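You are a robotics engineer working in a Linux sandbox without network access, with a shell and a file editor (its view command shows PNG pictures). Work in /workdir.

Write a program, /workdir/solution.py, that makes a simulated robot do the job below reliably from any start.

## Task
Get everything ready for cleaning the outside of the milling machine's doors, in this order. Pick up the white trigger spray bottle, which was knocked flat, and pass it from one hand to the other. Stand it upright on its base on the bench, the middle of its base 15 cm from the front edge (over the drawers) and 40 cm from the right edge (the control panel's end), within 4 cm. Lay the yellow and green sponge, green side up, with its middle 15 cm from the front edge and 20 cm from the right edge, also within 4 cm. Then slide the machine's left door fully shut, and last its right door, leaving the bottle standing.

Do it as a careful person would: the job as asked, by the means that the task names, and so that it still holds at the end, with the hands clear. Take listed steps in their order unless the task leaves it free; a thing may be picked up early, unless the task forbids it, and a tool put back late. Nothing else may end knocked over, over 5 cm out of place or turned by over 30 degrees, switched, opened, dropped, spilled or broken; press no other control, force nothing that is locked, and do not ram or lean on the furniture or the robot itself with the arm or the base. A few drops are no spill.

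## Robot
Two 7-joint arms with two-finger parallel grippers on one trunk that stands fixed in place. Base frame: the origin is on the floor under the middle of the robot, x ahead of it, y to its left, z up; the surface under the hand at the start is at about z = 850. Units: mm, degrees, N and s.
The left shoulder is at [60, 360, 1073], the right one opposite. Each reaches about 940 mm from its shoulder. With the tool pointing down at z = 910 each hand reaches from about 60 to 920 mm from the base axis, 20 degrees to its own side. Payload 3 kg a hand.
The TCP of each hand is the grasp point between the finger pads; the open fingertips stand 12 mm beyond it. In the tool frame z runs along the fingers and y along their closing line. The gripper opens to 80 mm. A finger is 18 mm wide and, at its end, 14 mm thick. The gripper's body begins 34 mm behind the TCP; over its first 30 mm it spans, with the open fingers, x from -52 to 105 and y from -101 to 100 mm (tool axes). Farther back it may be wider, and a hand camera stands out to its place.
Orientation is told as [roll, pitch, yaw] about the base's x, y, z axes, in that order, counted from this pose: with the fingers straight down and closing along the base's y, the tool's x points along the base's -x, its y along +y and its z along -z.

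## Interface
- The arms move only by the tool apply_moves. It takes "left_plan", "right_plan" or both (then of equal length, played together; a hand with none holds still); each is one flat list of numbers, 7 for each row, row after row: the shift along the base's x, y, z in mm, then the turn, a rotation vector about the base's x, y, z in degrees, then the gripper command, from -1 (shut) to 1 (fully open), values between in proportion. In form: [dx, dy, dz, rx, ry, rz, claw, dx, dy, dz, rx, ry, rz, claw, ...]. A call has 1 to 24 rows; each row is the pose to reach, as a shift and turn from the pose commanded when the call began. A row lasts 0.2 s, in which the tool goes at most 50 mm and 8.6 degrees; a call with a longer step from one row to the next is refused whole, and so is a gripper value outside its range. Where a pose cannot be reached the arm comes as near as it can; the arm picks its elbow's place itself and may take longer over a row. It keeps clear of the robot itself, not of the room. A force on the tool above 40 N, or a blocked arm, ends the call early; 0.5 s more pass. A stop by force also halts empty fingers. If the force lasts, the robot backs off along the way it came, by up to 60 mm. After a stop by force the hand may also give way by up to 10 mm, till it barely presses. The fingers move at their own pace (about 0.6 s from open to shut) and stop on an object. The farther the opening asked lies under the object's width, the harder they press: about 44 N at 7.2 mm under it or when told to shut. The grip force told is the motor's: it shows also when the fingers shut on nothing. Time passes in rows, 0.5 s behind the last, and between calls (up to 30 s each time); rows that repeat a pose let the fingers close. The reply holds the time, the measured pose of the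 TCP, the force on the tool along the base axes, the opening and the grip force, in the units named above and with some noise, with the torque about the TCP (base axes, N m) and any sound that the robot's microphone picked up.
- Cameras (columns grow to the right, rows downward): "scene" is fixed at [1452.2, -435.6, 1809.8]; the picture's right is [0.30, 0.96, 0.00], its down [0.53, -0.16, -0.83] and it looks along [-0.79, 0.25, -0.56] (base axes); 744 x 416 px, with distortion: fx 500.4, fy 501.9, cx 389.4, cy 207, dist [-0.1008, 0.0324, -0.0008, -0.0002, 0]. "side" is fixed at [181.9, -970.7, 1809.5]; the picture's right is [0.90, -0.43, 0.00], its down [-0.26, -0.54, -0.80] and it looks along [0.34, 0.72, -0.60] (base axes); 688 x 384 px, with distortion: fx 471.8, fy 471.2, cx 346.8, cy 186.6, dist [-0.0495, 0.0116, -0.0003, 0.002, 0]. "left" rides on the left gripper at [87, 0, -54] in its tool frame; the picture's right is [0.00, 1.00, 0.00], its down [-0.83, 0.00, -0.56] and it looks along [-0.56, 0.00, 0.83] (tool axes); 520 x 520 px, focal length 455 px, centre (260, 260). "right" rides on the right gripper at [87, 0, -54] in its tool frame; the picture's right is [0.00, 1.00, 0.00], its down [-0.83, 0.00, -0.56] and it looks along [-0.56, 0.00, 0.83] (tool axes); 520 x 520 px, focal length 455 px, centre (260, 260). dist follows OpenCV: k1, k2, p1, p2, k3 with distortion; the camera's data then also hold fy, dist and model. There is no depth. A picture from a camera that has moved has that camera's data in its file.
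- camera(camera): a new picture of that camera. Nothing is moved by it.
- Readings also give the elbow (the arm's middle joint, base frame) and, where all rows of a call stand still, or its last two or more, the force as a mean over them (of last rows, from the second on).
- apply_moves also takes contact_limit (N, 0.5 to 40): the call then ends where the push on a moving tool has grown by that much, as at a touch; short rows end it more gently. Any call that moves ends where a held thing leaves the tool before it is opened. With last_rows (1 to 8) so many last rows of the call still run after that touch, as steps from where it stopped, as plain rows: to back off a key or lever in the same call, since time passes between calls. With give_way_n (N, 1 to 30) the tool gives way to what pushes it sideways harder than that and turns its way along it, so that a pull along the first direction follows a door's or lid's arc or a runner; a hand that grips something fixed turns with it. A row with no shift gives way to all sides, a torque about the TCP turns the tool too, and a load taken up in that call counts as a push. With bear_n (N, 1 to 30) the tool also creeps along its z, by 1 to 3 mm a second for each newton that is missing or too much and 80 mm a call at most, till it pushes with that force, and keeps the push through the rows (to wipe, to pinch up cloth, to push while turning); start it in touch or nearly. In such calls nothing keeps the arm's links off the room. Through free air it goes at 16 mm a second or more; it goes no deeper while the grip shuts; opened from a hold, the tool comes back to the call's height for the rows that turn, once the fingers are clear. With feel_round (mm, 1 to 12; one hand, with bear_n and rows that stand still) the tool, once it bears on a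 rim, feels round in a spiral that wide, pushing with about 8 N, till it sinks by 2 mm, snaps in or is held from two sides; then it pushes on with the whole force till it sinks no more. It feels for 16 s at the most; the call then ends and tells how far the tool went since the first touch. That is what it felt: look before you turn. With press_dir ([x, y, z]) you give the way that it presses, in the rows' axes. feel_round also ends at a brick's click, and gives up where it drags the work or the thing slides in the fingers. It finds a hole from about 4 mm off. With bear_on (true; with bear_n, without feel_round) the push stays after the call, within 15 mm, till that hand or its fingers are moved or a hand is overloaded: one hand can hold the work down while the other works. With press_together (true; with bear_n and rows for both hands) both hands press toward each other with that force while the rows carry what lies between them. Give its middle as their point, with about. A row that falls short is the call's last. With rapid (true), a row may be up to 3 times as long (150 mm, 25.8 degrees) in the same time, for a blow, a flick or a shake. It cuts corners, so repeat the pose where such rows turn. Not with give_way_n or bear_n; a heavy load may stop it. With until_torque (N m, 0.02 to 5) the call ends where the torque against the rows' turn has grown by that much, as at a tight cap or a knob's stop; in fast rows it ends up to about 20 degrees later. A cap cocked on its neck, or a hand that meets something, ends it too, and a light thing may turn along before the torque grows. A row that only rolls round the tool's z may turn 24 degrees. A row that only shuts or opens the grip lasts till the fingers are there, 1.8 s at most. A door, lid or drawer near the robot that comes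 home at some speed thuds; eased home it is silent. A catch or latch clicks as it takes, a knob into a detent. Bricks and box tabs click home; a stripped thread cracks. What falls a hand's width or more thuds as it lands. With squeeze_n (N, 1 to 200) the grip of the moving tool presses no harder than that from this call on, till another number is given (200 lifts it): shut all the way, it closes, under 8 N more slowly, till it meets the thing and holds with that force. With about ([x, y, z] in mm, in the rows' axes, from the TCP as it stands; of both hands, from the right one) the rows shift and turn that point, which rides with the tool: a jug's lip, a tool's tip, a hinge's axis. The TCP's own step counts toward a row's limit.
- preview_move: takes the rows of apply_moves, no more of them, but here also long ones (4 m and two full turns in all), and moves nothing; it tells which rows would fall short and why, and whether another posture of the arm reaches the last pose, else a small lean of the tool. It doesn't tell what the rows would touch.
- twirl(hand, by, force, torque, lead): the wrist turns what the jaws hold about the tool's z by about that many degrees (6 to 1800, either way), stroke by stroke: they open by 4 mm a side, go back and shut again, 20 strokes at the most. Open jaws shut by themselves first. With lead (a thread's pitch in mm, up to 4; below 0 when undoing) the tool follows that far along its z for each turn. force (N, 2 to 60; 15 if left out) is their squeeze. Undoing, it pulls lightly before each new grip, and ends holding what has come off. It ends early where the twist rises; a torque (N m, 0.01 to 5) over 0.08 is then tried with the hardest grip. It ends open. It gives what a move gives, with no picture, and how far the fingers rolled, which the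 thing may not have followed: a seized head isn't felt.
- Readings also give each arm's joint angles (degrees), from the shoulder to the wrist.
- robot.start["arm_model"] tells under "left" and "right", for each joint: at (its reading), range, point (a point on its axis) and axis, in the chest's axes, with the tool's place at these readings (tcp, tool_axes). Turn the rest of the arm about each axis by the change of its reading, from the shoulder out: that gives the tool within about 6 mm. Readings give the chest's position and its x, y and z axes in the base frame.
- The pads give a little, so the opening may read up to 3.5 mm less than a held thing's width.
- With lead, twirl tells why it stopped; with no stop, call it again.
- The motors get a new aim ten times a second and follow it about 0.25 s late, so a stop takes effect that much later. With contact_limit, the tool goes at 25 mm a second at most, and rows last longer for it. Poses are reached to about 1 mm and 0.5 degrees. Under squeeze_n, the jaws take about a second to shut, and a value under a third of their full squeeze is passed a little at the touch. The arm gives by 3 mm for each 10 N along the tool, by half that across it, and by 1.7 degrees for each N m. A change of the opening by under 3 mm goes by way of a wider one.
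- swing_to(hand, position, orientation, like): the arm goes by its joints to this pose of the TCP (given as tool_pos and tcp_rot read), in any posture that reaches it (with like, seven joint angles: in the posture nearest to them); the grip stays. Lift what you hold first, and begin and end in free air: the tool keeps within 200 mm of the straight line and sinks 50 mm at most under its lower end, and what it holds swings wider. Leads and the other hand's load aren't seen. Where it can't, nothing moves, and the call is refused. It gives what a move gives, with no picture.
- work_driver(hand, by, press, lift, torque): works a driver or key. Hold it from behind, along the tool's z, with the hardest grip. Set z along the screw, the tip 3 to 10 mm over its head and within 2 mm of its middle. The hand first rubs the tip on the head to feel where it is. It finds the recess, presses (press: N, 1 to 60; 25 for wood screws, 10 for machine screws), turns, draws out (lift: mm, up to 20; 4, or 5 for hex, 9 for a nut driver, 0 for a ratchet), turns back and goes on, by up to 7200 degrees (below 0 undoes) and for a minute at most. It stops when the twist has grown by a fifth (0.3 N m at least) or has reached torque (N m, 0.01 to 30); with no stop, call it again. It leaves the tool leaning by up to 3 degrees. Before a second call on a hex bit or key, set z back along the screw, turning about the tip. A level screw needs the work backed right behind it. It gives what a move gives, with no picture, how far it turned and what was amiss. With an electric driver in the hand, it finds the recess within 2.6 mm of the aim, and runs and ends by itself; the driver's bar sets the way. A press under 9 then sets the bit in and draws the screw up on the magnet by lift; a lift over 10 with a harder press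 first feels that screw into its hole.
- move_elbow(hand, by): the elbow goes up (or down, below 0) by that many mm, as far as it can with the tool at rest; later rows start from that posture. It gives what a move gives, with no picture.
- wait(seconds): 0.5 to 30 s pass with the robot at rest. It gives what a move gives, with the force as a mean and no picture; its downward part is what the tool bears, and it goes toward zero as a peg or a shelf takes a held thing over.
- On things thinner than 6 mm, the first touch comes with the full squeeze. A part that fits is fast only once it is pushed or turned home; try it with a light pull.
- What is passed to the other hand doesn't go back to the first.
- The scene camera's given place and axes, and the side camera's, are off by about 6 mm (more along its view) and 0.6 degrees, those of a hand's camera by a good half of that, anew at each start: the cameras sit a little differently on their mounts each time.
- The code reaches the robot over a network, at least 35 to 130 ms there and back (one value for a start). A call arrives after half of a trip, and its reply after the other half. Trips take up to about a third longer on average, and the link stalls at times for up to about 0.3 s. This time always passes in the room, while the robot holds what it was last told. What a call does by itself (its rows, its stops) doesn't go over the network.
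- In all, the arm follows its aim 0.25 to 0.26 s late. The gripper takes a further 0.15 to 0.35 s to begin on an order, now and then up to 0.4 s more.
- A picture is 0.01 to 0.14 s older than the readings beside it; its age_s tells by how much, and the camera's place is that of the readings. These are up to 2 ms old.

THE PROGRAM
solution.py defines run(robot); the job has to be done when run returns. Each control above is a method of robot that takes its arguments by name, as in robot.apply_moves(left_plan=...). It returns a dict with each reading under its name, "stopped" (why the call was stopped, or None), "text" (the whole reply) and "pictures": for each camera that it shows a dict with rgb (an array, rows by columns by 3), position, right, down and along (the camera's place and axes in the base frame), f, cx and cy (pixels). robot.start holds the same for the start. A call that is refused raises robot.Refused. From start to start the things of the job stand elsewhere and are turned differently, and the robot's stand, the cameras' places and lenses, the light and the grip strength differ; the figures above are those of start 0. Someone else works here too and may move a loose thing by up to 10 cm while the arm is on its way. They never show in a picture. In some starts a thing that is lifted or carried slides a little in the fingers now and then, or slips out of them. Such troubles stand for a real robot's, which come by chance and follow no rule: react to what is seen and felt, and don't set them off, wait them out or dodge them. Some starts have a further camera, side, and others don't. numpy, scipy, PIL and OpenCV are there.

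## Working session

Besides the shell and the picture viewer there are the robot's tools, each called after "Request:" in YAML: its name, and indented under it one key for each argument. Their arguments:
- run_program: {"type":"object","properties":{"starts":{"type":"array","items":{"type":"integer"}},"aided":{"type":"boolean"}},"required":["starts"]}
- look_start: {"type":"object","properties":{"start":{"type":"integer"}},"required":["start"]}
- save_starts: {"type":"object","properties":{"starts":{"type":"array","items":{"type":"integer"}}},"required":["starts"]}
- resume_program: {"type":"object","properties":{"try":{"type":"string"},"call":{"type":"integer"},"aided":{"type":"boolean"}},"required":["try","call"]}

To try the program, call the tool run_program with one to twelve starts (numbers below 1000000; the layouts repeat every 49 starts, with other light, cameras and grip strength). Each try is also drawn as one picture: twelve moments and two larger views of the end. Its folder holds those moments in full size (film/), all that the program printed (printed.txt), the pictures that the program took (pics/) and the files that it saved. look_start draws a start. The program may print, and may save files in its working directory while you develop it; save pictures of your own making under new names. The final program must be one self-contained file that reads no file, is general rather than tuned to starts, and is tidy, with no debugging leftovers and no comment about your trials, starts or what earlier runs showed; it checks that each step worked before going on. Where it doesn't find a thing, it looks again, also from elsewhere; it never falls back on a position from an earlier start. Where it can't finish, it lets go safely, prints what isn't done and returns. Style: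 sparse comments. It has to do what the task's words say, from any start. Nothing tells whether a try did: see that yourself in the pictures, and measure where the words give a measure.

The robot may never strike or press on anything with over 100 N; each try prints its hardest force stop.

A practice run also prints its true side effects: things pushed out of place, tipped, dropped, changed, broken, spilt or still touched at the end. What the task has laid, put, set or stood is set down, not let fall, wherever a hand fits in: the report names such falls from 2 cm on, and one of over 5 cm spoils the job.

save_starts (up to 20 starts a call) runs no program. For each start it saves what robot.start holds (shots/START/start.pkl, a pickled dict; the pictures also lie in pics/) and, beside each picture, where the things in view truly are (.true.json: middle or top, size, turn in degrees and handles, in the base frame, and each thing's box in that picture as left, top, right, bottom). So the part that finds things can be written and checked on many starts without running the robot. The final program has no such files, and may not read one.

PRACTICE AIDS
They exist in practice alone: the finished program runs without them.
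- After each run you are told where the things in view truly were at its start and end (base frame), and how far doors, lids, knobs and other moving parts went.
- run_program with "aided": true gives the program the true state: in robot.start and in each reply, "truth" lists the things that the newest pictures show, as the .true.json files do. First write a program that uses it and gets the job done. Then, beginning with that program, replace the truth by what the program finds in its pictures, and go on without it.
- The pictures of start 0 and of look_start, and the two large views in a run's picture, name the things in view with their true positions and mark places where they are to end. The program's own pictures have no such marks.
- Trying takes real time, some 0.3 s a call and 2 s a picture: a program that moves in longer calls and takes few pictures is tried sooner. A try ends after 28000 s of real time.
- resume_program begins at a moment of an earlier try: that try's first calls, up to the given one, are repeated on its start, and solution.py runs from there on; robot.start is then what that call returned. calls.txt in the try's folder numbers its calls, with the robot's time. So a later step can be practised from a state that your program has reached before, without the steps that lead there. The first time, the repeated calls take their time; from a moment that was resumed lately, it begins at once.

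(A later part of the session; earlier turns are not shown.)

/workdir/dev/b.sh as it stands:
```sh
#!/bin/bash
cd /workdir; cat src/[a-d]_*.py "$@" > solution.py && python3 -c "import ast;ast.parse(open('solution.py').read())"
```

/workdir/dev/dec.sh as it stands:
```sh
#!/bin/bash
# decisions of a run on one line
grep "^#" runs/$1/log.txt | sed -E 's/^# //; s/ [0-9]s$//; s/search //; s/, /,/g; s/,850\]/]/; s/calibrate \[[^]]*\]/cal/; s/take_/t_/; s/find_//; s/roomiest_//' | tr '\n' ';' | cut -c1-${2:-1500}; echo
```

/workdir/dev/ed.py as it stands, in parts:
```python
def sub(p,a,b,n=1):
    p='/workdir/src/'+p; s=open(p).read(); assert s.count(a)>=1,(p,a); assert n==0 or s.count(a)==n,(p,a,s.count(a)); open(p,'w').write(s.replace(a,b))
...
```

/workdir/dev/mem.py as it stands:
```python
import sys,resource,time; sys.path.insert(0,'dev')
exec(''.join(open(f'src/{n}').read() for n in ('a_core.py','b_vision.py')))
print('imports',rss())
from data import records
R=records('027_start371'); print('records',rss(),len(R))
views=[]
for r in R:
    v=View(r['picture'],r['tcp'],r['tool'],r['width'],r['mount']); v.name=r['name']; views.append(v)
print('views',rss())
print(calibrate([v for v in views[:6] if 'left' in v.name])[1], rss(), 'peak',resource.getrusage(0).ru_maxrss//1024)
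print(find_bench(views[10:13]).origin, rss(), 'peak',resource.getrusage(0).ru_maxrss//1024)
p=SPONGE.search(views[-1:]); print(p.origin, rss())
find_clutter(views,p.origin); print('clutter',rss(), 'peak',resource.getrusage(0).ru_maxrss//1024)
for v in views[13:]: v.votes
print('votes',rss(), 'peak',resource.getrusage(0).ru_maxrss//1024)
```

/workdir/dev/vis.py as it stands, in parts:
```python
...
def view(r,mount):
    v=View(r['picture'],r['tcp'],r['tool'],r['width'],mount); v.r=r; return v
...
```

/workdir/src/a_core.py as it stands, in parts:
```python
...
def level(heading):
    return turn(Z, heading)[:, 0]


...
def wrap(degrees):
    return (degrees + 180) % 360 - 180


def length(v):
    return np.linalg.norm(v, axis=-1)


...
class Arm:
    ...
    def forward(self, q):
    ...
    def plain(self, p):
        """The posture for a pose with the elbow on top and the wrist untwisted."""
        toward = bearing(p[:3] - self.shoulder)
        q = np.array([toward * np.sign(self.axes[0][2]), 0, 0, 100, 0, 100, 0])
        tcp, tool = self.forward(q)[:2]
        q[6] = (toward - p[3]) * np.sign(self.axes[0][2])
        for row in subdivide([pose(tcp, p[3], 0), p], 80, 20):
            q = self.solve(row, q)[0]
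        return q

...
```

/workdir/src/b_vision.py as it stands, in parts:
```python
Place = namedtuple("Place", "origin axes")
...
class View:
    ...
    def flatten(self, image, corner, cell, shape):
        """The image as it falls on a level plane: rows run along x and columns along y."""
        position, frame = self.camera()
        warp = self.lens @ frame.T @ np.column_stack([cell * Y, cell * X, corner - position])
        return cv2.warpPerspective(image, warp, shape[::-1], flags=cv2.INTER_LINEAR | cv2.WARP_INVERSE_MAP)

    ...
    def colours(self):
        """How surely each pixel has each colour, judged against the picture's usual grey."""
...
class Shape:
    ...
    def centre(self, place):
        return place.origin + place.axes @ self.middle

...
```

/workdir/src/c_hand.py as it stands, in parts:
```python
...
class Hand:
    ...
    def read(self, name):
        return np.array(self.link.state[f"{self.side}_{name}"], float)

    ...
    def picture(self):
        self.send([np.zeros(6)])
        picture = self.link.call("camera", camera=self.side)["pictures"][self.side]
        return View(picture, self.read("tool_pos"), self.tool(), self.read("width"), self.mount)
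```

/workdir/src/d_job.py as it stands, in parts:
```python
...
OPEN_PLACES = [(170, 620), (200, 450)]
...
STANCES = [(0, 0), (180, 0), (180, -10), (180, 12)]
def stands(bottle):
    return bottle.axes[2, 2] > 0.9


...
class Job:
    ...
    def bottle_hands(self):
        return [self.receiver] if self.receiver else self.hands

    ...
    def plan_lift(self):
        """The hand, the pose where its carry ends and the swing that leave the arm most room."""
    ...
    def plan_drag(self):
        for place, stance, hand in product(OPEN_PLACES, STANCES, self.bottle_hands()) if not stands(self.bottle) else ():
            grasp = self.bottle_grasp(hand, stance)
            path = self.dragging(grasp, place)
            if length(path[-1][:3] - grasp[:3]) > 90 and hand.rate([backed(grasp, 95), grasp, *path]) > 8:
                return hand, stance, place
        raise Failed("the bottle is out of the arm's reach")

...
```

Request:
run_program:
  starts: [0,1,3,44,12,8,10]
  aided: true

```text
start 0: the program ran to its end; ended at 247 s after 158 calls; force stops 0; side effects: none; picture: runs/029_start0/film.png
truly, at the start (base frame, mm): spray bottle middle [413.0, 311.0, 877.0], turned -51.0 degrees; loading bench top [535.0, 75.0, 850.0], turned -90.0 degrees; sponge middle [416.0, 57.0, 866.0]; left sliding door middle [969.0, 491.0, 1372.0], slid to 353.0 (shut 0.0, open 353.0); right sliding door middle [969.0, -626.0, 1372.0], slid to 353.0 (shut 0.0, open 353.0)
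truly, at the end (base frame, mm): spray bottle middle [378.0, -146.0, 985.0], turned 0.0 degrees; loading bench top [535.0, 75.0, 850.0], turned -90.0 degrees; sponge middle [401.0, -454.0, 866.0]; left sliding door middle [969.0, 491.0, 1372.0], slid to 353.0 (shut 0.0, open 353.0); right sliding door middle [969.0, -626.0, 1372.0], slid to 353.0 (shut 0.0, open 353.0); spray bottle trigger middle [342.0, -146.0, 1075.0], turned to -0.0 degrees (shut 0.0, open 20.0); scrap tin middle [560.0, 610.0, 880.0], turned -90.0 degrees
truly, parts that move: left sliding door slides from 0 (shut) to 353 (open) mm: 353 at the start, 353 to 353 on the way, 353 at the end; right sliding door slides from 0 (shut) to 353 (open) mm: 353 at the start, 353 to 353 on the way, 353 at the end; chuck lever turns from 0 (shut) to 100 (open) degrees: 90.2 at the start, 90.2 to 90.2 on the way, 90.2 at the end; right chuck jaw slides from 0 (shut) to 10 (open) mm: 7.9 at the start, 7.9 to 7.9 on the way, 7.9 at the end; left chuck jaw slides from 0 (shut) to 10 (open) mm: 7.9 at the start, 7.9 to 7.9 on the way, 7.9 at the end; rear chuck jaw slides from 0 (shut) to 10 (open) mm: 7.9 at the start, 7.9 to 7.9 on the way, 7.9 at the end; spray bottle trigger turns from 0 (shut) to 20 (open) degrees: -0 at the start, -0 to -0 on the way, -0 at the end; air valve lever turns from 0 (shut) to 90 (open) degrees: 90 at the start, 90 to 90 on the way, 90 at the end

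start 1: the program ran to its end; ended at 218 s after 137 calls; force stops 0; side effects: none; picture: runs/029_start1/film.png
truly, at the start (base frame, mm): spray bottle middle [413.0, 361.0, 877.0], turned -51.0 degrees; loading bench top [535.0, 125.0, 850.0], turned -90.0 degrees; sponge middle [426.0, 169.0, 866.0]; left sliding door middle [969.0, 541.0, 1372.0], slid to 353.0 (shut 0.0, open 353.0); right sliding door middle [969.0, -577.0, 1372.0], slid to 353.0 (shut 0.0, open 353.0)
truly, at the end (base frame, mm): spray bottle middle [372.0, -98.0, 985.0], turned 0.0 degrees; loading bench top [535.0, 125.0, 850.0], turned -90.0 degrees; sponge middle [402.0, -409.0, 866.0]; left sliding door middle [969.0, 541.0, 1372.0], slid to 353.0 (shut 0.0, open 353.0); right sliding door middle [969.0, -577.0, 1372.0], slid to 353.0 (shut 0.0, open 353.0); left chuck jaw middle [618.0, 398.0, 911.0], slid to 7.9 (shut 0.0, open 10.0)
truly, parts that move: left sliding door slides from 0 (shut) to 353 (open) mm: 353 at the start, 353 to 353 on the way, 353 at the end; right sliding door slides from 0 (shut) to 353 (open) mm: 353 at the start, 353 to 353 on the way, 353 at the end; chuck lever turns from 0 (shut) to 100 (open) degrees: 90.2 at the start, 90.2 to 90.2 on the way, 90.2 at the end; right chuck jaw slides from 0 (shut) to 10 (open) mm: 7.9 at the start, 7.9 to 7.9 on the way, 7.9 at the end; rear chuck jaw slides from 0 (shut) to 10 (open) mm: 7.9 at the start, 7.9 to 7.9 on the way, 7.9 at the end; left chuck jaw slides from 0 (shut) to 10 (open) mm: 7.9 at the start, 7.9 to 7.9 on the way, 7.9 at the end; spray bottle trigger turns from 0 (shut) to 20 (open) degrees: -0 at the start, -0 to -0 on the way, -0 at the end; air valve lever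 turns from 0 (shut) to 90 (open) degrees: 90 at the start, 90 to 90 on the way, 90 at the end

start 3: the program ran to its end; ended at 198 s after 128 calls; force stops 0; side effects: none; picture: runs/029_start3/film.png
truly, at the start (base frame, mm): spray bottle middle [413.0, 361.0, 877.0], turned -51.0 degrees; loading bench top [535.0, 125.0, 850.0], turned -90.0 degrees; sponge middle [398.0, 46.0, 866.0]; left sliding door middle [969.0, 541.0, 1372.0], slid to 353.0 (shut 0.0, open 353.0); right sliding door middle [969.0, -576.0, 1372.0], slid to 353.0 (shut 0.0, open 353.0)
truly, at the end (base frame, mm): spray bottle middle [373.0, -98.0, 985.0], turned 0.0 degrees; loading bench top [535.0, 125.0, 850.0], turned -90.0 degrees; sponge middle [401.0, -410.0, 866.0]; left sliding door middle [969.0, 541.0, 1372.0], slid to 353.0 (shut 0.0, open 353.0); right sliding door middle [969.0, -576.0, 1372.0], slid to 353.0 (shut 0.0, open 353.0); left chuck jaw middle [618.0, 398.0, 911.0], slid to 7.9 (shut 0.0, open 10.0)
truly, parts that move: left sliding door slides from 0 (shut) to 353 (open) mm: 353 at the start, 353 to 353 on the way, 353 at the end; right sliding door slides from 0 (shut) to 353 (open) mm: 353 at the start, 353 to 353 on the way, 353 at the end; chuck lever turns from 0 (shut) to 100 (open) degrees: 90.2 at the start, 90.2 to 90.2 on the way, 90.2 at the end; right chuck jaw slides from 0 (shut) to 10 (open) mm: 7.9 at the start, 7.9 to 7.9 on the way, 7.9 at the end; rear chuck jaw slides from 0 (shut) to 10 (open) mm: 7.9 at the start, 7.9 to 7.9 on the way, 7.9 at the end; left chuck jaw slides from 0 (shut) to 10 (open) mm: 7.9 at the start, 7.9 to 7.9 on the way, 7.9 at the end; spray bottle trigger turns from 0 (shut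) to 20 (open) degrees: -0 at the start, -0 to -0 on the way, -0 at the end; air valve lever turns from 0 (shut) to 90 (open) degrees: 90 at the start, 90 to 90 on the way, 90 at the end

start 44: the program ran to its end; ended at 252 s after 155 calls; force stops 0; side effects: none; picture: runs/029_start44/film.png
truly, at the start (base frame, mm): spray bottle middle [413.0, 411.0, 877.0], turned -51.0 degrees; loading bench top [535.0, 175.0, 850.0], turned -90.0 degrees; sponge middle [491.0, 47.0, 866.0]; left sliding door middle [969.0, 591.0, 1372.0], slid to 353.0 (shut 0.0, open 353.0); right sliding door middle [969.0, -526.0, 1372.0], slid to 353.0 (shut 0.0, open 353.0)
truly, at the end (base frame, mm): spray bottle middle [368.0, -50.0, 985.0], turned 0.0 degrees; loading bench top [535.0, 175.0, 850.0], turned -90.0 degrees; sponge middle [399.0, -357.0, 866.0]; left sliding door middle [969.0, 591.0, 1372.0], slid to 353.0 (shut 0.0, open 353.0); right sliding door middle [969.0, -526.0, 1372.0], slid to 353.0 (shut 0.0, open 353.0); left chuck jaw middle [618.0, 448.0, 911.0], slid to 7.9 (shut 0.0, open 10.0); chuck lever middle [539.0, 351.0, 896.0], turned to 90.2 degrees (shut 0.0, open 100.0); round aluminium slug middle [640.0, 410.0, 917.0], turned -87.0 degrees
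truly, parts that move: left sliding door slides from 0 (shut) to 353 (open) mm: 353 at the start, 353 to 353 on the way, 353 at the end; right sliding door slides from 0 (shut) to 353 (open) mm: 353 at the start, 353 to 353 on the way, 353 at the end; chuck lever turns from 0 (shut) to 100 (open) degrees: 90.2 at the start, 90.2 to 90.2 on the way, 90.2 at the end; right chuck jaw slides from 0 (shut) to 10 (open) mm: 7.9 at the start, 7.9 to 7.9 on the way, 7.9 at the end; rear chuck jaw slides from 0 (shut) to 10 (open) mm: 7.9 at the start, 7.9 to 7.9 on the way, 7.9 at the end; left chuck jaw slides from 0 (shut) to 10 (open) mm: 7.9 at the start, 7.9 to 7.9 on the way, 7.9 at the end; spray bottle trigger turns from 0 (shut) to 20 (open) degrees: -0 at the start, -0 to -0 on the way, -0 at the end; vise switch turns from 0 (shut) to 90 (open) degrees: 0 at the start, 0 to 0 on the way, 0 at the end

start 12: the program ran to its end; ended at 262 s after 157 calls; force stops 0; side effects: none; picture: runs/029_start12/film.png
truly, at the start (base frame, mm): spray bottle middle [463.0, 311.0, 877.0], turned -51.0 degrees; loading bench top [585.0, 75.0, 850.0], turned -90.0 degrees; sponge middle [454.0, 67.0, 866.0]; left sliding door middle [1019.0, 491.0, 1372.0], slid to 353.0 (shut 0.0, open 353.0); right sliding door middle [1019.0, -627.0, 1372.0], slid to 353.0 (shut 0.0, open 353.0)
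truly, at the end (base frame, mm): spray bottle middle [423.0, -149.0, 985.0], turned 0.0 degrees; loading bench top [585.0, 75.0, 850.0], turned -90.0 degrees; sponge middle [451.0, -456.0, 866.0]; left sliding door middle [1019.0, 491.0, 1372.0], slid to 353.0 (shut 0.0, open 353.0); right sliding door middle [1019.0, -627.0, 1372.0], slid to 353.0 (shut 0.0, open 353.0); spray bottle trigger middle [387.0, -149.0, 1075.0], turned to -0.0 degrees (shut 0.0, open 20.0)
truly, parts that move: left sliding door slides from 0 (shut) to 353 (open) mm: 353 at the start, 353 to 353 on the way, 353 at the end; right sliding door slides from 0 (shut) to 353 (open) mm: 353 at the start, 353 to 353 on the way, 353 at the end; chuck lever turns from 0 (shut) to 100 (open) degrees: 90.2 at the start, 90.2 to 90.2 on the way, 90.2 at the end; right chuck jaw slides from 0 (shut) to 10 (open) mm: 7.9 at the start, 7.9 to 7.9 on the way, 7.9 at the end; left chuck jaw slides from 0 (shut) to 10 (open) mm: 7.9 at the start, 7.9 to 7.9 on the way, 7.9 at the end; rear chuck jaw slides from 0 (shut) to 10 (open) mm: 7.9 at the start, 7.9 to 7.9 on the way, 7.9 at the end; spray bottle trigger turns from 0 (shut) to 20 (open) degrees: -0 at the start, -0 to -0 on the way, -0 at the end; air valve lever turns from 0 (shut) to 90 (open) degrees: 90 at the start, 90 to 90 on the way, 90 at the end

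start 8: the program ran to its end; ended at 260 s after 163 calls; force stops 0; side effects: none; picture: runs/029_start8/film.png
truly, at the start (base frame, mm): spray bottle middle [413.0, 311.0, 877.0], turned -51.0 degrees; loading bench top [535.0, 75.0, 850.0], turned -90.0 degrees; sponge middle [592.0, -34.0, 866.0]; left sliding door middle [969.0, 491.0, 1372.0], slid to 353.0 (shut 0.0, open 353.0); right sliding door middle [969.0, -626.0, 1372.0], slid to 353.0 (shut 0.0, open 353.0)
truly, at the end (base frame, mm): spray bottle middle [379.0, -148.0, 985.0], turned 0.0 degrees; loading bench top [535.0, 75.0, 850.0], turned -90.0 degrees; sponge middle [398.0, -455.0, 866.0]; left sliding door middle [969.0, 491.0, 1372.0], slid to 353.0 (shut 0.0, open 353.0); right sliding door middle [969.0, -626.0, 1372.0], slid to 353.0 (shut 0.0, open 353.0); spray bottle trigger middle [342.0, -148.0, 1075.0], turned to -0.0 degrees (shut 0.0, open 20.0); scrap tin middle [560.0, 610.0, 880.0], turned -90.0 degrees
truly, parts that move: left sliding door slides from 0 (shut) to 353 (open) mm: 353 at the start, 353 to 353 on the way, 353 at the end; right sliding door slides from 0 (shut) to 353 (open) mm: 353 at the start, 353 to 353 on the way, 353 at the end; chuck lever turns from 0 (shut) to 100 (open) degrees: 90.2 at the start, 90.2 to 90.2 on the way, 90.2 at the end; right chuck jaw slides from 0 (shut) to 10 (open) mm: 7.9 at the start, 7.9 to 7.9 on the way, 7.9 at the end; left chuck jaw slides from 0 (shut) to 10 (open) mm: 7.9 at the start, 7.9 to 7.9 on the way, 7.9 at the end; rear chuck jaw slides from 0 (shut) to 10 (open) mm: 7.9 at the start, 7.9 to 7.9 on the way, 7.9 at the end; spray bottle trigger turns from 0 (shut) to 20 (open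) degrees: -0 at the start, -0 to -0 on the way, -0 at the end; air valve lever turns from 0 (shut) to 90 (open) degrees: 90 at the start, 90 to 90 on the way, 90 at the end

start 10: the program ran to its end; ended at 242 s after 148 calls; force stops 0; side effects: none; picture: runs/029_start10/film.png
truly, at the start (base frame, mm): spray bottle middle [413.0, 361.0, 877.0], turned -51.0 degrees; loading bench top [535.0, 125.0, 850.0], turned -90.0 degrees; sponge middle [449.0, 185.0, 866.0]; left sliding door middle [969.0, 541.0, 1372.0], slid to 353.0 (shut 0.0, open 353.0); right sliding door middle [969.0, -577.0, 1372.0], slid to 353.0 (shut 0.0, open 353.0)
truly, at the end (base frame, mm): spray bottle middle [372.0, -97.0, 985.0], turned 0.0 degrees; loading bench top [535.0, 125.0, 850.0], turned -90.0 degrees; sponge middle [403.0, -407.0, 866.0]; left sliding door middle [969.0, 541.0, 1372.0], slid to 353.0 (shut 0.0, open 353.0); right sliding door middle [969.0, -577.0, 1372.0], slid to 353.0 (shut 0.0, open 353.0); left chuck jaw middle [618.0, 398.0, 911.0], slid to 7.9 (shut 0.0, open 10.0)
truly, parts that move: left sliding door slides from 0 (shut) to 353 (open) mm: 353 at the start, 353 to 353 on the way, 353 at the end; right sliding door slides from 0 (shut) to 353 (open) mm: 353 at the start, 353 to 353 on the way, 353 at the end; chuck lever turns from 0 (shut) to 100 (open) degrees: 90.2 at the start, 90.2 to 90.2 on the way, 90.2 at the end; right chuck jaw slides from 0 (shut) to 10 (open) mm: 7.9 at the start, 7.9 to 7.9 on the way, 7.9 at the end; rear chuck jaw slides from 0 (shut) to 10 (open) mm: 7.9 at the start, 7.9 to 7.9 on the way, 7.9 at the end; left chuck jaw slides from 0 (shut) to 10 (open) mm: 7.9 at the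 start, 7.9 to 7.9 on the way, 7.9 at the end; spray bottle trigger turns from 0 (shut) to 20 (open) degrees: -0 at the start, -0 to -0 on the way, -0 at the end; vise switch turns from 0 (shut) to 90 (open) degrees: 0 at the start, 0 to 0 on the way, 0 at the end
```

```bash
cd /workdir; for s in 0 1 3 10 44 12 8; do echo "== $s"; dev/dec.sh 029_start$s 1300 | cut -d';' -f4-; cat runs/029_start$s/printed.txt; done
```

```text
== 0
49 bottle [519,393,877] x129 z-141;shifted bottle [416,354,877] x144 z-126;56 sponge [417,58] x-21 up;shifted sponge [417,158] x-1 up;59 sponge [415,60] x-20 up;62 sponge [419,56] x158 up;62 grip 0 0;66 t_sponge True;79 sponge [402,-454] x91 up;79 plan_lift None;91 t_bottle True;114 bottle [450,258,877] x163 z-107;114 plan_lift left [376.0,-98.0,1082.0,-90.0,90.0] 0;121 t_bottle True;143 pass_bottle True;157 bottle [380,-146] x179 up;

== 1
51 bottle [521,441,877] x128 z-142;shifted bottle [549,489,877] x108 z-162;57 sponge [425,170] x-44 up;shifted sponge [365,95] x-84 up;60 sponge [423,168] x-44 up;63 sponge [426,168] x135 up;63 grip 0 0;67 t_sponge True;80 sponge [402,-408] x90 up;80 plan_lift left [376.0,-48.0,1082.0,-90.0,90.0] 0;85 t_bottle False;94 bottle [520,442,877] x129 z-141;94 plan_lift left [376.0,-48.0,1082.0,-90.0,90.0] 0;100 t_bottle True;122 pass_bottle True;136 bottle [373,-97] x179 up;

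== 3
51 bottle [521,440,877] x129 z-141;shifted bottle [571,410,877] x129 z-141;57 sponge [399,46] x16 up;shifted sponge [439,46] x16 up;60 sponge [401,48] x16 up;63 sponge [398,47] x16 up;63 grip 0 0;67 t_sponge True;80 sponge [401,-410] x-90 up;80 plan_lift left [376.0,-48.0,1082.0,-90.0,90.0] 0;91 t_bottle True;113 pass_bottle True;127 bottle [376,-98] x179 up;

== 10
51 bottle [519,442,877] x128 z-142;shifted bottle [479,508,877] x138 z-132;57 sponge [450,186] x-96 up;shifted sponge [420,236] x-36 up;60 sponge None;66 sponge [451,185] x84 up;69 sponge [450,184] x84 up;69 grip 0 0;73 t_sponge True;86 sponge [403,-406] x91 up;86 plan_lift None;91 t_bottle False;104 bottle [519,442,877] x128 z-142;104 plan_lift left [378.0,-48.0,1082.0,-90.0,90.0] 0;111 t_bottle True;133 pass_bottle True;147 bottle [375,-96] x179 up;

== 44
49 bottle [520,493,877] x128 z-142;55 sponge [491,47] x-4 up;60 sponge [492,47] x-5 up;60 grip -12 10;shifted t_sponge;65 t_sponge True;78 sponge [432,-296] x77 up;81 sponge [432,-298] x78 up;81 grip -24 -10;85 t_sponge True;96 sponge [399,-358] x99 up;96 plan_lift left [376.0,0.0,1082.0,-90.0,90.0] 0;shifted t_bottle;103 t_bottle False;112 bottle [522,490,877] x128 z-142;112 plan_lift left [376.0,0.0,1082.0,-90.0,90.0] 0;118 t_bottle True;140 pass_bottle True;154 bottle [368,-52] x179 up;

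== 12
51 bottle [571,391,877] x128 z-142;58 sponge [454,67] x-174 up;61 sponge [452,65] x-175 up;61 grip 0 0;shifted t_sponge;65 t_sponge False;72 sponge [455,67] x5 up;75 sponge [453,66] x5 up;75 grip -24 0;79 t_sponge True;92 sponge [451,-455] x-87 up;92 plan_lift left [426.0,-98.0,1082.0,-90.0,90.0] 0;shifted t_bottle;102 t_bottle False;114 bottle [570,392,877] x129 z-141;114 plan_lift left [426.0,-98.0,1082.0,-90.0,90.0] 0;120 t_bottle True;142 pass_bottle True;156 bottle [425,-149] x179 up;

== 8
51 bottle [520,391,877] x129 z-141;58 sponge [593,-33] x72 up;64 sponge [592,-34] x71 up;67 sponge [591,-36] x73 up;67 grip 0 0;shifted t_sponge;72 t_sponge False;80 sponge [584,-29] x-106 up;83 sponge [585,-32] x-106 up;83 grip 24 10;87 t_sponge True;100 sponge [397,-455] x-99 up;100 plan_lift left [376.0,-98.0,1082.0,-90.0,90.0] 0;shifted t_bottle;109 t_bottle False;120 bottle [522,392,877] x128 z-142;120 plan_lift left [376.0,-98.0,1082.0,-90.0,90.0] 0;126 t_bottle True;148 pass_bottle True;162 bottle [379,-148] x179 up;
```

```bash
cd /workdir; cat dev/plan2.py; cat > dev/plan4.py <<'E'
import pickle,sys
exec(''.join(open(f'/workdir/src/{n}').read() for n in ('a_core.py','b_vision.py','c_hand.py','d_job.py')))
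class R: start=pickle.load(open('/workdir/shots/0/start.pkl','rb'))
job=Job(R)
for bx,by in [(225,-550),(225,-500),(225,-450),(275,-550),(275,-500)][int(sys.argv[1])::2]:
    job.bench=Place(np.array([bx,by,850.]),np.eye(3)); line=''
    for r in (55,100):
        for a in range(0,360,30):
            s=''
            for yaw in (-141,) if r==55 else (-165,-141,-117):
                frame=np.c_[level(yaw-90),-Z,level(yaw)]
                middle=np.array([bx+188,by+861,877.])+r*level(a)
                job.bottle=Place(middle-135*level(yaw),frame)
                if job.plan_lift(): s+='L'
                else:
                    try: h,st,pl=job.plan_drag(); s+='d'
                    except Failed: s+='X'
            line+=s+' '
        line+='| '
    print(bx,by,line,flush=True)
E
(timeout 560 python3 dev/plan4.py 0 & timeout 560 python3 dev/plan4.py 1; wait)
```

```text
import pickle,sys,time
exec(''.join(open('/workdir/src/'+f).read() for f in('a_core.py','b_vision.py','c_hand.py','d_job.py')))
class R: start=pickle.load(open('/workdir/shots/0/start.pkl','rb'))
j=Job(R)
def row(args):
    top,dx=args; out=[]
    j.bench=Place(np.array([top[0]-305,top[1]-625,850.]),np.eye(3))
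    for dy in(100,50,0,-50,-100):
      cell=''
      for h in(-165,-141,-115):
        c=np.array([top[0]-122+dx,top[1]+236+dy,877]); j.bottle=Place(c-135*level(h),np.c_[level(h-90),-Z,level(h)])
        try:
            p=j.plan_lift()
            if p: cell+=' %s%-4d'%(p[0].side[0],p[2]); continue
            hand,st,pl=j.plan_drag(); e=j.dragging(j.bottle_grasp(hand,st),pl)[-1]; a=e[3]-st[0]
            j.bottle=Place(np.r_[e[:2],877]-NECK*level(a),np.c_[level(a-90),-Z,level(a)]); p=j.plan_lift()
            cell+=' D%s%d%s '%(hand.side[0],STANCES.index(st),p[0].side[0] if p else '!')
        except Failed: cell+=' --   '
      out.append(cell)
    return f'{top} {dx:4d} '+'|'.join(out)
from multiprocessing import Pool
for r in Pool(2).imap(row,[(t,dx) for t in((535,25),(535,175)) for dx in(-100,-70,-35,0)]): print(r,flush=True)
225 -550 L L L L d d d d L L L L | LLL LLL LLL dLL ddd ddd ddd Ldd LLL LLL LLL LLL | 
225 -500 L L L L d d d d d L L L | LLL LLL LLL LLL ddd ddd ddd ddd ddL LLL LLL LLL | 
275 -550 L L L L L L L L L L L L | LLL LLL LLL LLL dLL ddd ddd ddL LLL LLL LLL LLL | 
225 -450 L L L L d d d d d L L L | LLL LLL LLL LLL ddd Xdd ddd ddd ddd dLL LLL LLL | 
275 -500 L L L L L L L L L L L L | LLL LLL LLL LLL LLL ddd ddd ddL LLL LLL LLL LLL | 
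```

```bash
cd /workdir; dev/b.sh; wc -l solution.py; python3 - <<'E'
import ast,re,collections
s=open('/workdir/solution.py').read(); t=ast.parse(s)
defs=[n.name for n in ast.walk(t) if isinstance(n,(ast.FunctionDef,ast.ClassDef))]
defs+=[x.id for n in t.body if isinstance(n,ast.Assign) for g in n.targets for x in ast.walk(g) if isinstance(x,ast.Name)]
defs+=[a.asname or a.name for n in t.body if isinstance(n,(ast.Import,ast.ImportFrom)) for a in n.names]
defs+=[n.attr for n in ast.walk(t) if isinstance(n,ast.Attribute) and isinstance(n.ctx,ast.Store)]
c=collections.Counter(re.findall(r'\w+',s))
print('used once:',sorted({d for d in defs if c[d]<2}))
for f in ast.walk(t):
    if isinstance(f,ast.FunctionDef):
        st={n.id for n in ast.walk(f) if isinstance(n,ast.Name) and isinstance(n.ctx,ast.Store)}|{a.arg for a in f.args.args}
        ld={n.id for n in ast.walk(f) if isinstance(n,ast.Name) and isinstance(n.ctx,ast.Load)}
        if st-ld-{'_','self'}: print('unused in',f.name,st-ld-{'_','self'})
print('longest line',max(map(len,s.splitlines())))
E
grep -n "#" solution.py; grep -nE "open\(|pickle|truth|print|imwrite|sleep|import " solution.py; grep -nE "^(class|def) " -B2 solution.py | grep -cE "^[0-9]+-$"; sed -n '158,163p;449,454p;586,591p' solution.py
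```

```text
999 solution.py
used once: []
unused in plain {'tool'}
longest line 138
21:# Fingers, body, bracket and camera of a gripper, as boxes in its tool frame.
427:# The bottle's frame: the middle of its base, x toward the nozzle, z up its axis.
588:# Places on the bench, from its front edge and its right edge.
598:# The neck's height over the bench, the hand's pitch and its shift toward the base, as the bottle rises.
601:# Holds for dragging the lying bottle by its neck: the hand's turn from the bottle's axis, and its pitch.
643:    # Looking
685:    # The sponge
724:            # A hard squeeze would squirt the sponge out of a skewed grip.
742:            # A sponge that comes from the left is led round the front of the bench's other things.
759:    # The bottle
875:            # It has slipped onto the giver's open fingers, which now let it down.
911:    # The doors
963:    # The whole job
6:from collections import namedtuple
7:from functools import cached_property
8:from itertools import combinations, product
10:import cv2
11:import numpy as np
12:from scipy.optimize import least_squares, minimize
13:from scipy.spatial.transform import Rotation
998:        print(f"Stopped: {reason}. Not done: {'; '.join(name for name, _ in steps)}.")
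60
        return room, q


Place = namedtuple("Place", "origin axes")




class Link:
    """The robot and its latest readings."""

    def __init__(self, robot):


# Places on the bench, from its front edge and its right edge.
BOTTLE_GOAL, SPONGE_GOAL = (150, 400), (150, 200)
PASSING_PLACE, SPONGE_WAITS = (150, 450), (175, 90)
OPEN_PLACES = [(170, 620), (200, 450)]
```

```bash
cd /workdir; awk 'length>120{print FILENAME":"FNR": "$0}' src/*.py; python3 -c "
s=open('solution.py').read(); print(s.count('\n\n\n\n'), repr(s[-30:]))"
```

```text
src/b_vision.py:19:         self.lens = np.array([[picture["f"], 0, picture["cx"] - 0.5], [0, picture["f"], picture["cy"] - 0.5], [0, 0, 1]])
src/b_vision.py:48:         found, descriptors = cv2.SIFT_create(1500, contrastThreshold=0.015, enable_precise_upscale=True).detectAndCompute(grey, self.free)
src/b_vision.py:93:         kept = [(a, b, in_a[abs(e) < gate], in_b[abs(e) < gate]) for (a, b, in_a, in_b), e in zip(pairs, misses(mount, pairs))]
src/b_vision.py:105:         flat = view.flatten(np.log(cv2.GaussianBlur(view.rgb.astype(np.float32), (0, 0), 0.7) + 10), corner, cell, shape)
src/b_vision.py:116:         counts = np.histogram(points[edge > 0] @ direction, np.append(offsets, offsets[-1] + cell) - cell / 2, weights=edge[edge > 0])[0]
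src/b_vision.py:223:         return np.array([means * areas, areas]) * (2 * length(self.centre(place) - view.given[0]) / view.lens[0, 0]) ** 2
src/b_vision.py:241:             options = {"initial_simplex": x + np.vstack([0 * x, size * np.eye(3)]), "xatol": 0.2, "fatol": 1e9, "maxfev": 180}
src/b_vision.py:249:             _, _, stats, spots = cv2.connectedComponentsWithStats((view.colours()[colour] * view.free > 0.5).astype(np.uint8))
src/b_vision.py:259:             if all(length(self.centre(place) - self.centre(other)) > 40 or np.trace(place.axes.T @ other.axes) < 2.3 for other in best):
src/c_hand.py:125:                                orientation=[0.0, -float(p[4]), float(wrap(p[3]))], like=self.arm.plain(ends[1]).tolist())
src/d_job.py:143:         stops = [pose(self.spot(*place, start[2] - BENCH_Z + CARRY) + shift * level(heading), heading, 0) for place in route]
src/d_job.py:232:         for place, stance, hand in product(OPEN_PLACES, STANCES, self.bottle_hands()) if not stands(self.bottle) else ():
src/d_job.py:276:         fits = [BOTTLE.refine(Place(self.bottle.origin, turn(Z, angle) @ self.bottle.axes), views) for angle in (0, 180)]
0 'n steps)}.")\n    job.finish()\n'
```

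```bash
cd /workdir; python3 - <<'E'
import sys; sys.path.insert(0,'dev')
from ed import sub
f='a_core.py'
sub(f,'        tcp, tool = self.forward(q)[:2]\n        q[6]','        tcp = self.forward(q)[0]\n        q[6]')
f='b_vision.py'
sub(f,'''        self.lens = np.array([[picture["f"], 0, picture["cx"] - 0.5], [0, picture["f"], picture["cy"] - 0.5], [0, 0, 1]])
''','''        f, cx, cy = (picture[k] for k in ("f", "cx", "cy"))
        self.lens = np.array([[f, 0, cx - 0.5], [0, f, cy - 0.5], [0, 0, 1]])
''')
sub(f,'''        found, descriptors = cv2.SIFT_create(1500, contrastThreshold=0.015, enable_precise_upscale=True).detectAndCompute(grey, self.free)
''','''        detector = cv2.SIFT_create(1500, contrastThreshold=0.015, enable_precise_upscale=True)
        found, descriptors = detector.detectAndCompute(grey, self.free)
''')
sub(f,'''in_b[abs(e) < gate]) for (a, b, in_a, in_b), e in''','''in_b[abs(e) < gate])
                for (a, b, in_a, in_b), e in''')
sub(f,'''        flat = view.flatten(np.log(cv2.GaussianBlur(view.rgb.astype(np.float32), (0, 0), 0.7) + 10), corner, cell, shape)
''','''        image = np.log(cv2.GaussianBlur(view.rgb.astype(np.float32), (0, 0), 0.7) + 10)
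        flat = view.flatten(image, corner, cell, shape)
''')
sub(f,'''        counts = np.histogram(points[edge > 0] @ direction, np.append(offsets, offsets[-1] + cell) - cell / 2, weights=edge[edge > 0])[0]
''','''        bins = np.append(offsets, offsets[-1] + cell) - cell / 2
        counts = np.histogram(points[edge > 0] @ direction, bins, weights=edge[edge > 0])[0]
''')
sub(f,'''        return np.array([means * areas, areas]) * (2 * length(self.centre(place) - view.given[0]) / view.lens[0, 0]) ** 2
''','''        pixel = 2 * length(self.centre(place) - view.given[0]) / view.lens[0, 0]
        return np.array([means * areas, areas]) * pixel ** 2
''')
sub(f,'''            options = {"initial_simplex": x + np.vstack([0 * x, size * np.eye(3)]), "xatol": 0.2, "fatol": 1e9, "maxfev": 180}
''','''            simplex = x + np.vstack([0 * x, size * np.eye(3)])
            options = {"initial_simplex": simplex, "xatol": 0.2, "fatol": 1e9, "maxfev": 180}
''')
sub(f,'''            _, _, stats, spots = cv2.connectedComponentsWithStats((view.colours()[colour] * view.free > 0.5).astype(np.uint8))
''','''            patches = (view.colours()[colour] * view.free > 0.5).astype(np.uint8)
            _, _, stats, spots = cv2.connectedComponentsWithStats(patches)
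''')
sub(f,'''other.axes) < 2.3 for other in best):''','''other.axes) < 2.3
                   for other in best):''')
sub('c_hand.py','''float(wrap(p[3]))], like=''','''float(wrap(p[3]))],
                               like=''')
f='d_job.py'
sub(f,'''level(heading), heading, 0) for place in route]''','''level(heading), heading, 0)
                 for place in route]''')
sub(f,'''        for place, stance, hand in product(OPEN_PLACES, STANCES, self.bottle_hands()) if not stands(self.bottle) else ():
''','''        stances = [] if stands(self.bottle) else STANCES
        for place, stance, hand in product(OPEN_PLACES, stances, self.bottle_hands()):
''')
sub(f,'''self.bottle.axes), views) for angle in (0, 180)]''','''self.bottle.axes), views)
                for angle in (0, 180)]''')
E
dev/b.sh; python3 dev/mem.py; awk 'length>120' solution.py | wc -l; md5sum solution.py; tail -22 solution.py
```

```text
imports 91
records 120 33
views 128
406 176 peak 194
[ 225.6628807 -497.988217   850.       ] 178 peak 194
[ 403.2990735  -409.23654895  850.        ] 179
clutter 179 peak 194
votes 207 peak 207
0
27505886e6aad1e7fca9d940ed04ddc8  solution.py
            if hand.holds():
                hand.lower(hand.here()[2] - BENCH_Z, 4)
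                hand.withdraw(min(hand.read("width") + 22, 80))
        for hand in self.hands:
            self.rest(hand)


def run(robot):
    job = Job(robot)
    steps = [("move the sponge out of the way", job.clear_the_way),
             ("pass the bottle and stand it up", job.stand_bottle),
             ("lay the sponge", lambda: job.move_sponge(SPONGE_GOAL, 18)),
             ("shut the left door", lambda: job.shut_door(job.left)),
             ("shut the right door", lambda: job.shut_door(job.right)),
             ("check the bottle and the sponge", job.check_bench)]
    try:
        while steps:
            steps[0][1]()
            steps.pop(0)
    except (Failed, robot.Refused) as reason:
        print(f"Stopped: {reason}. Not done: {'; '.join(name for name, _ in steps)}.")
    job.finish()
```

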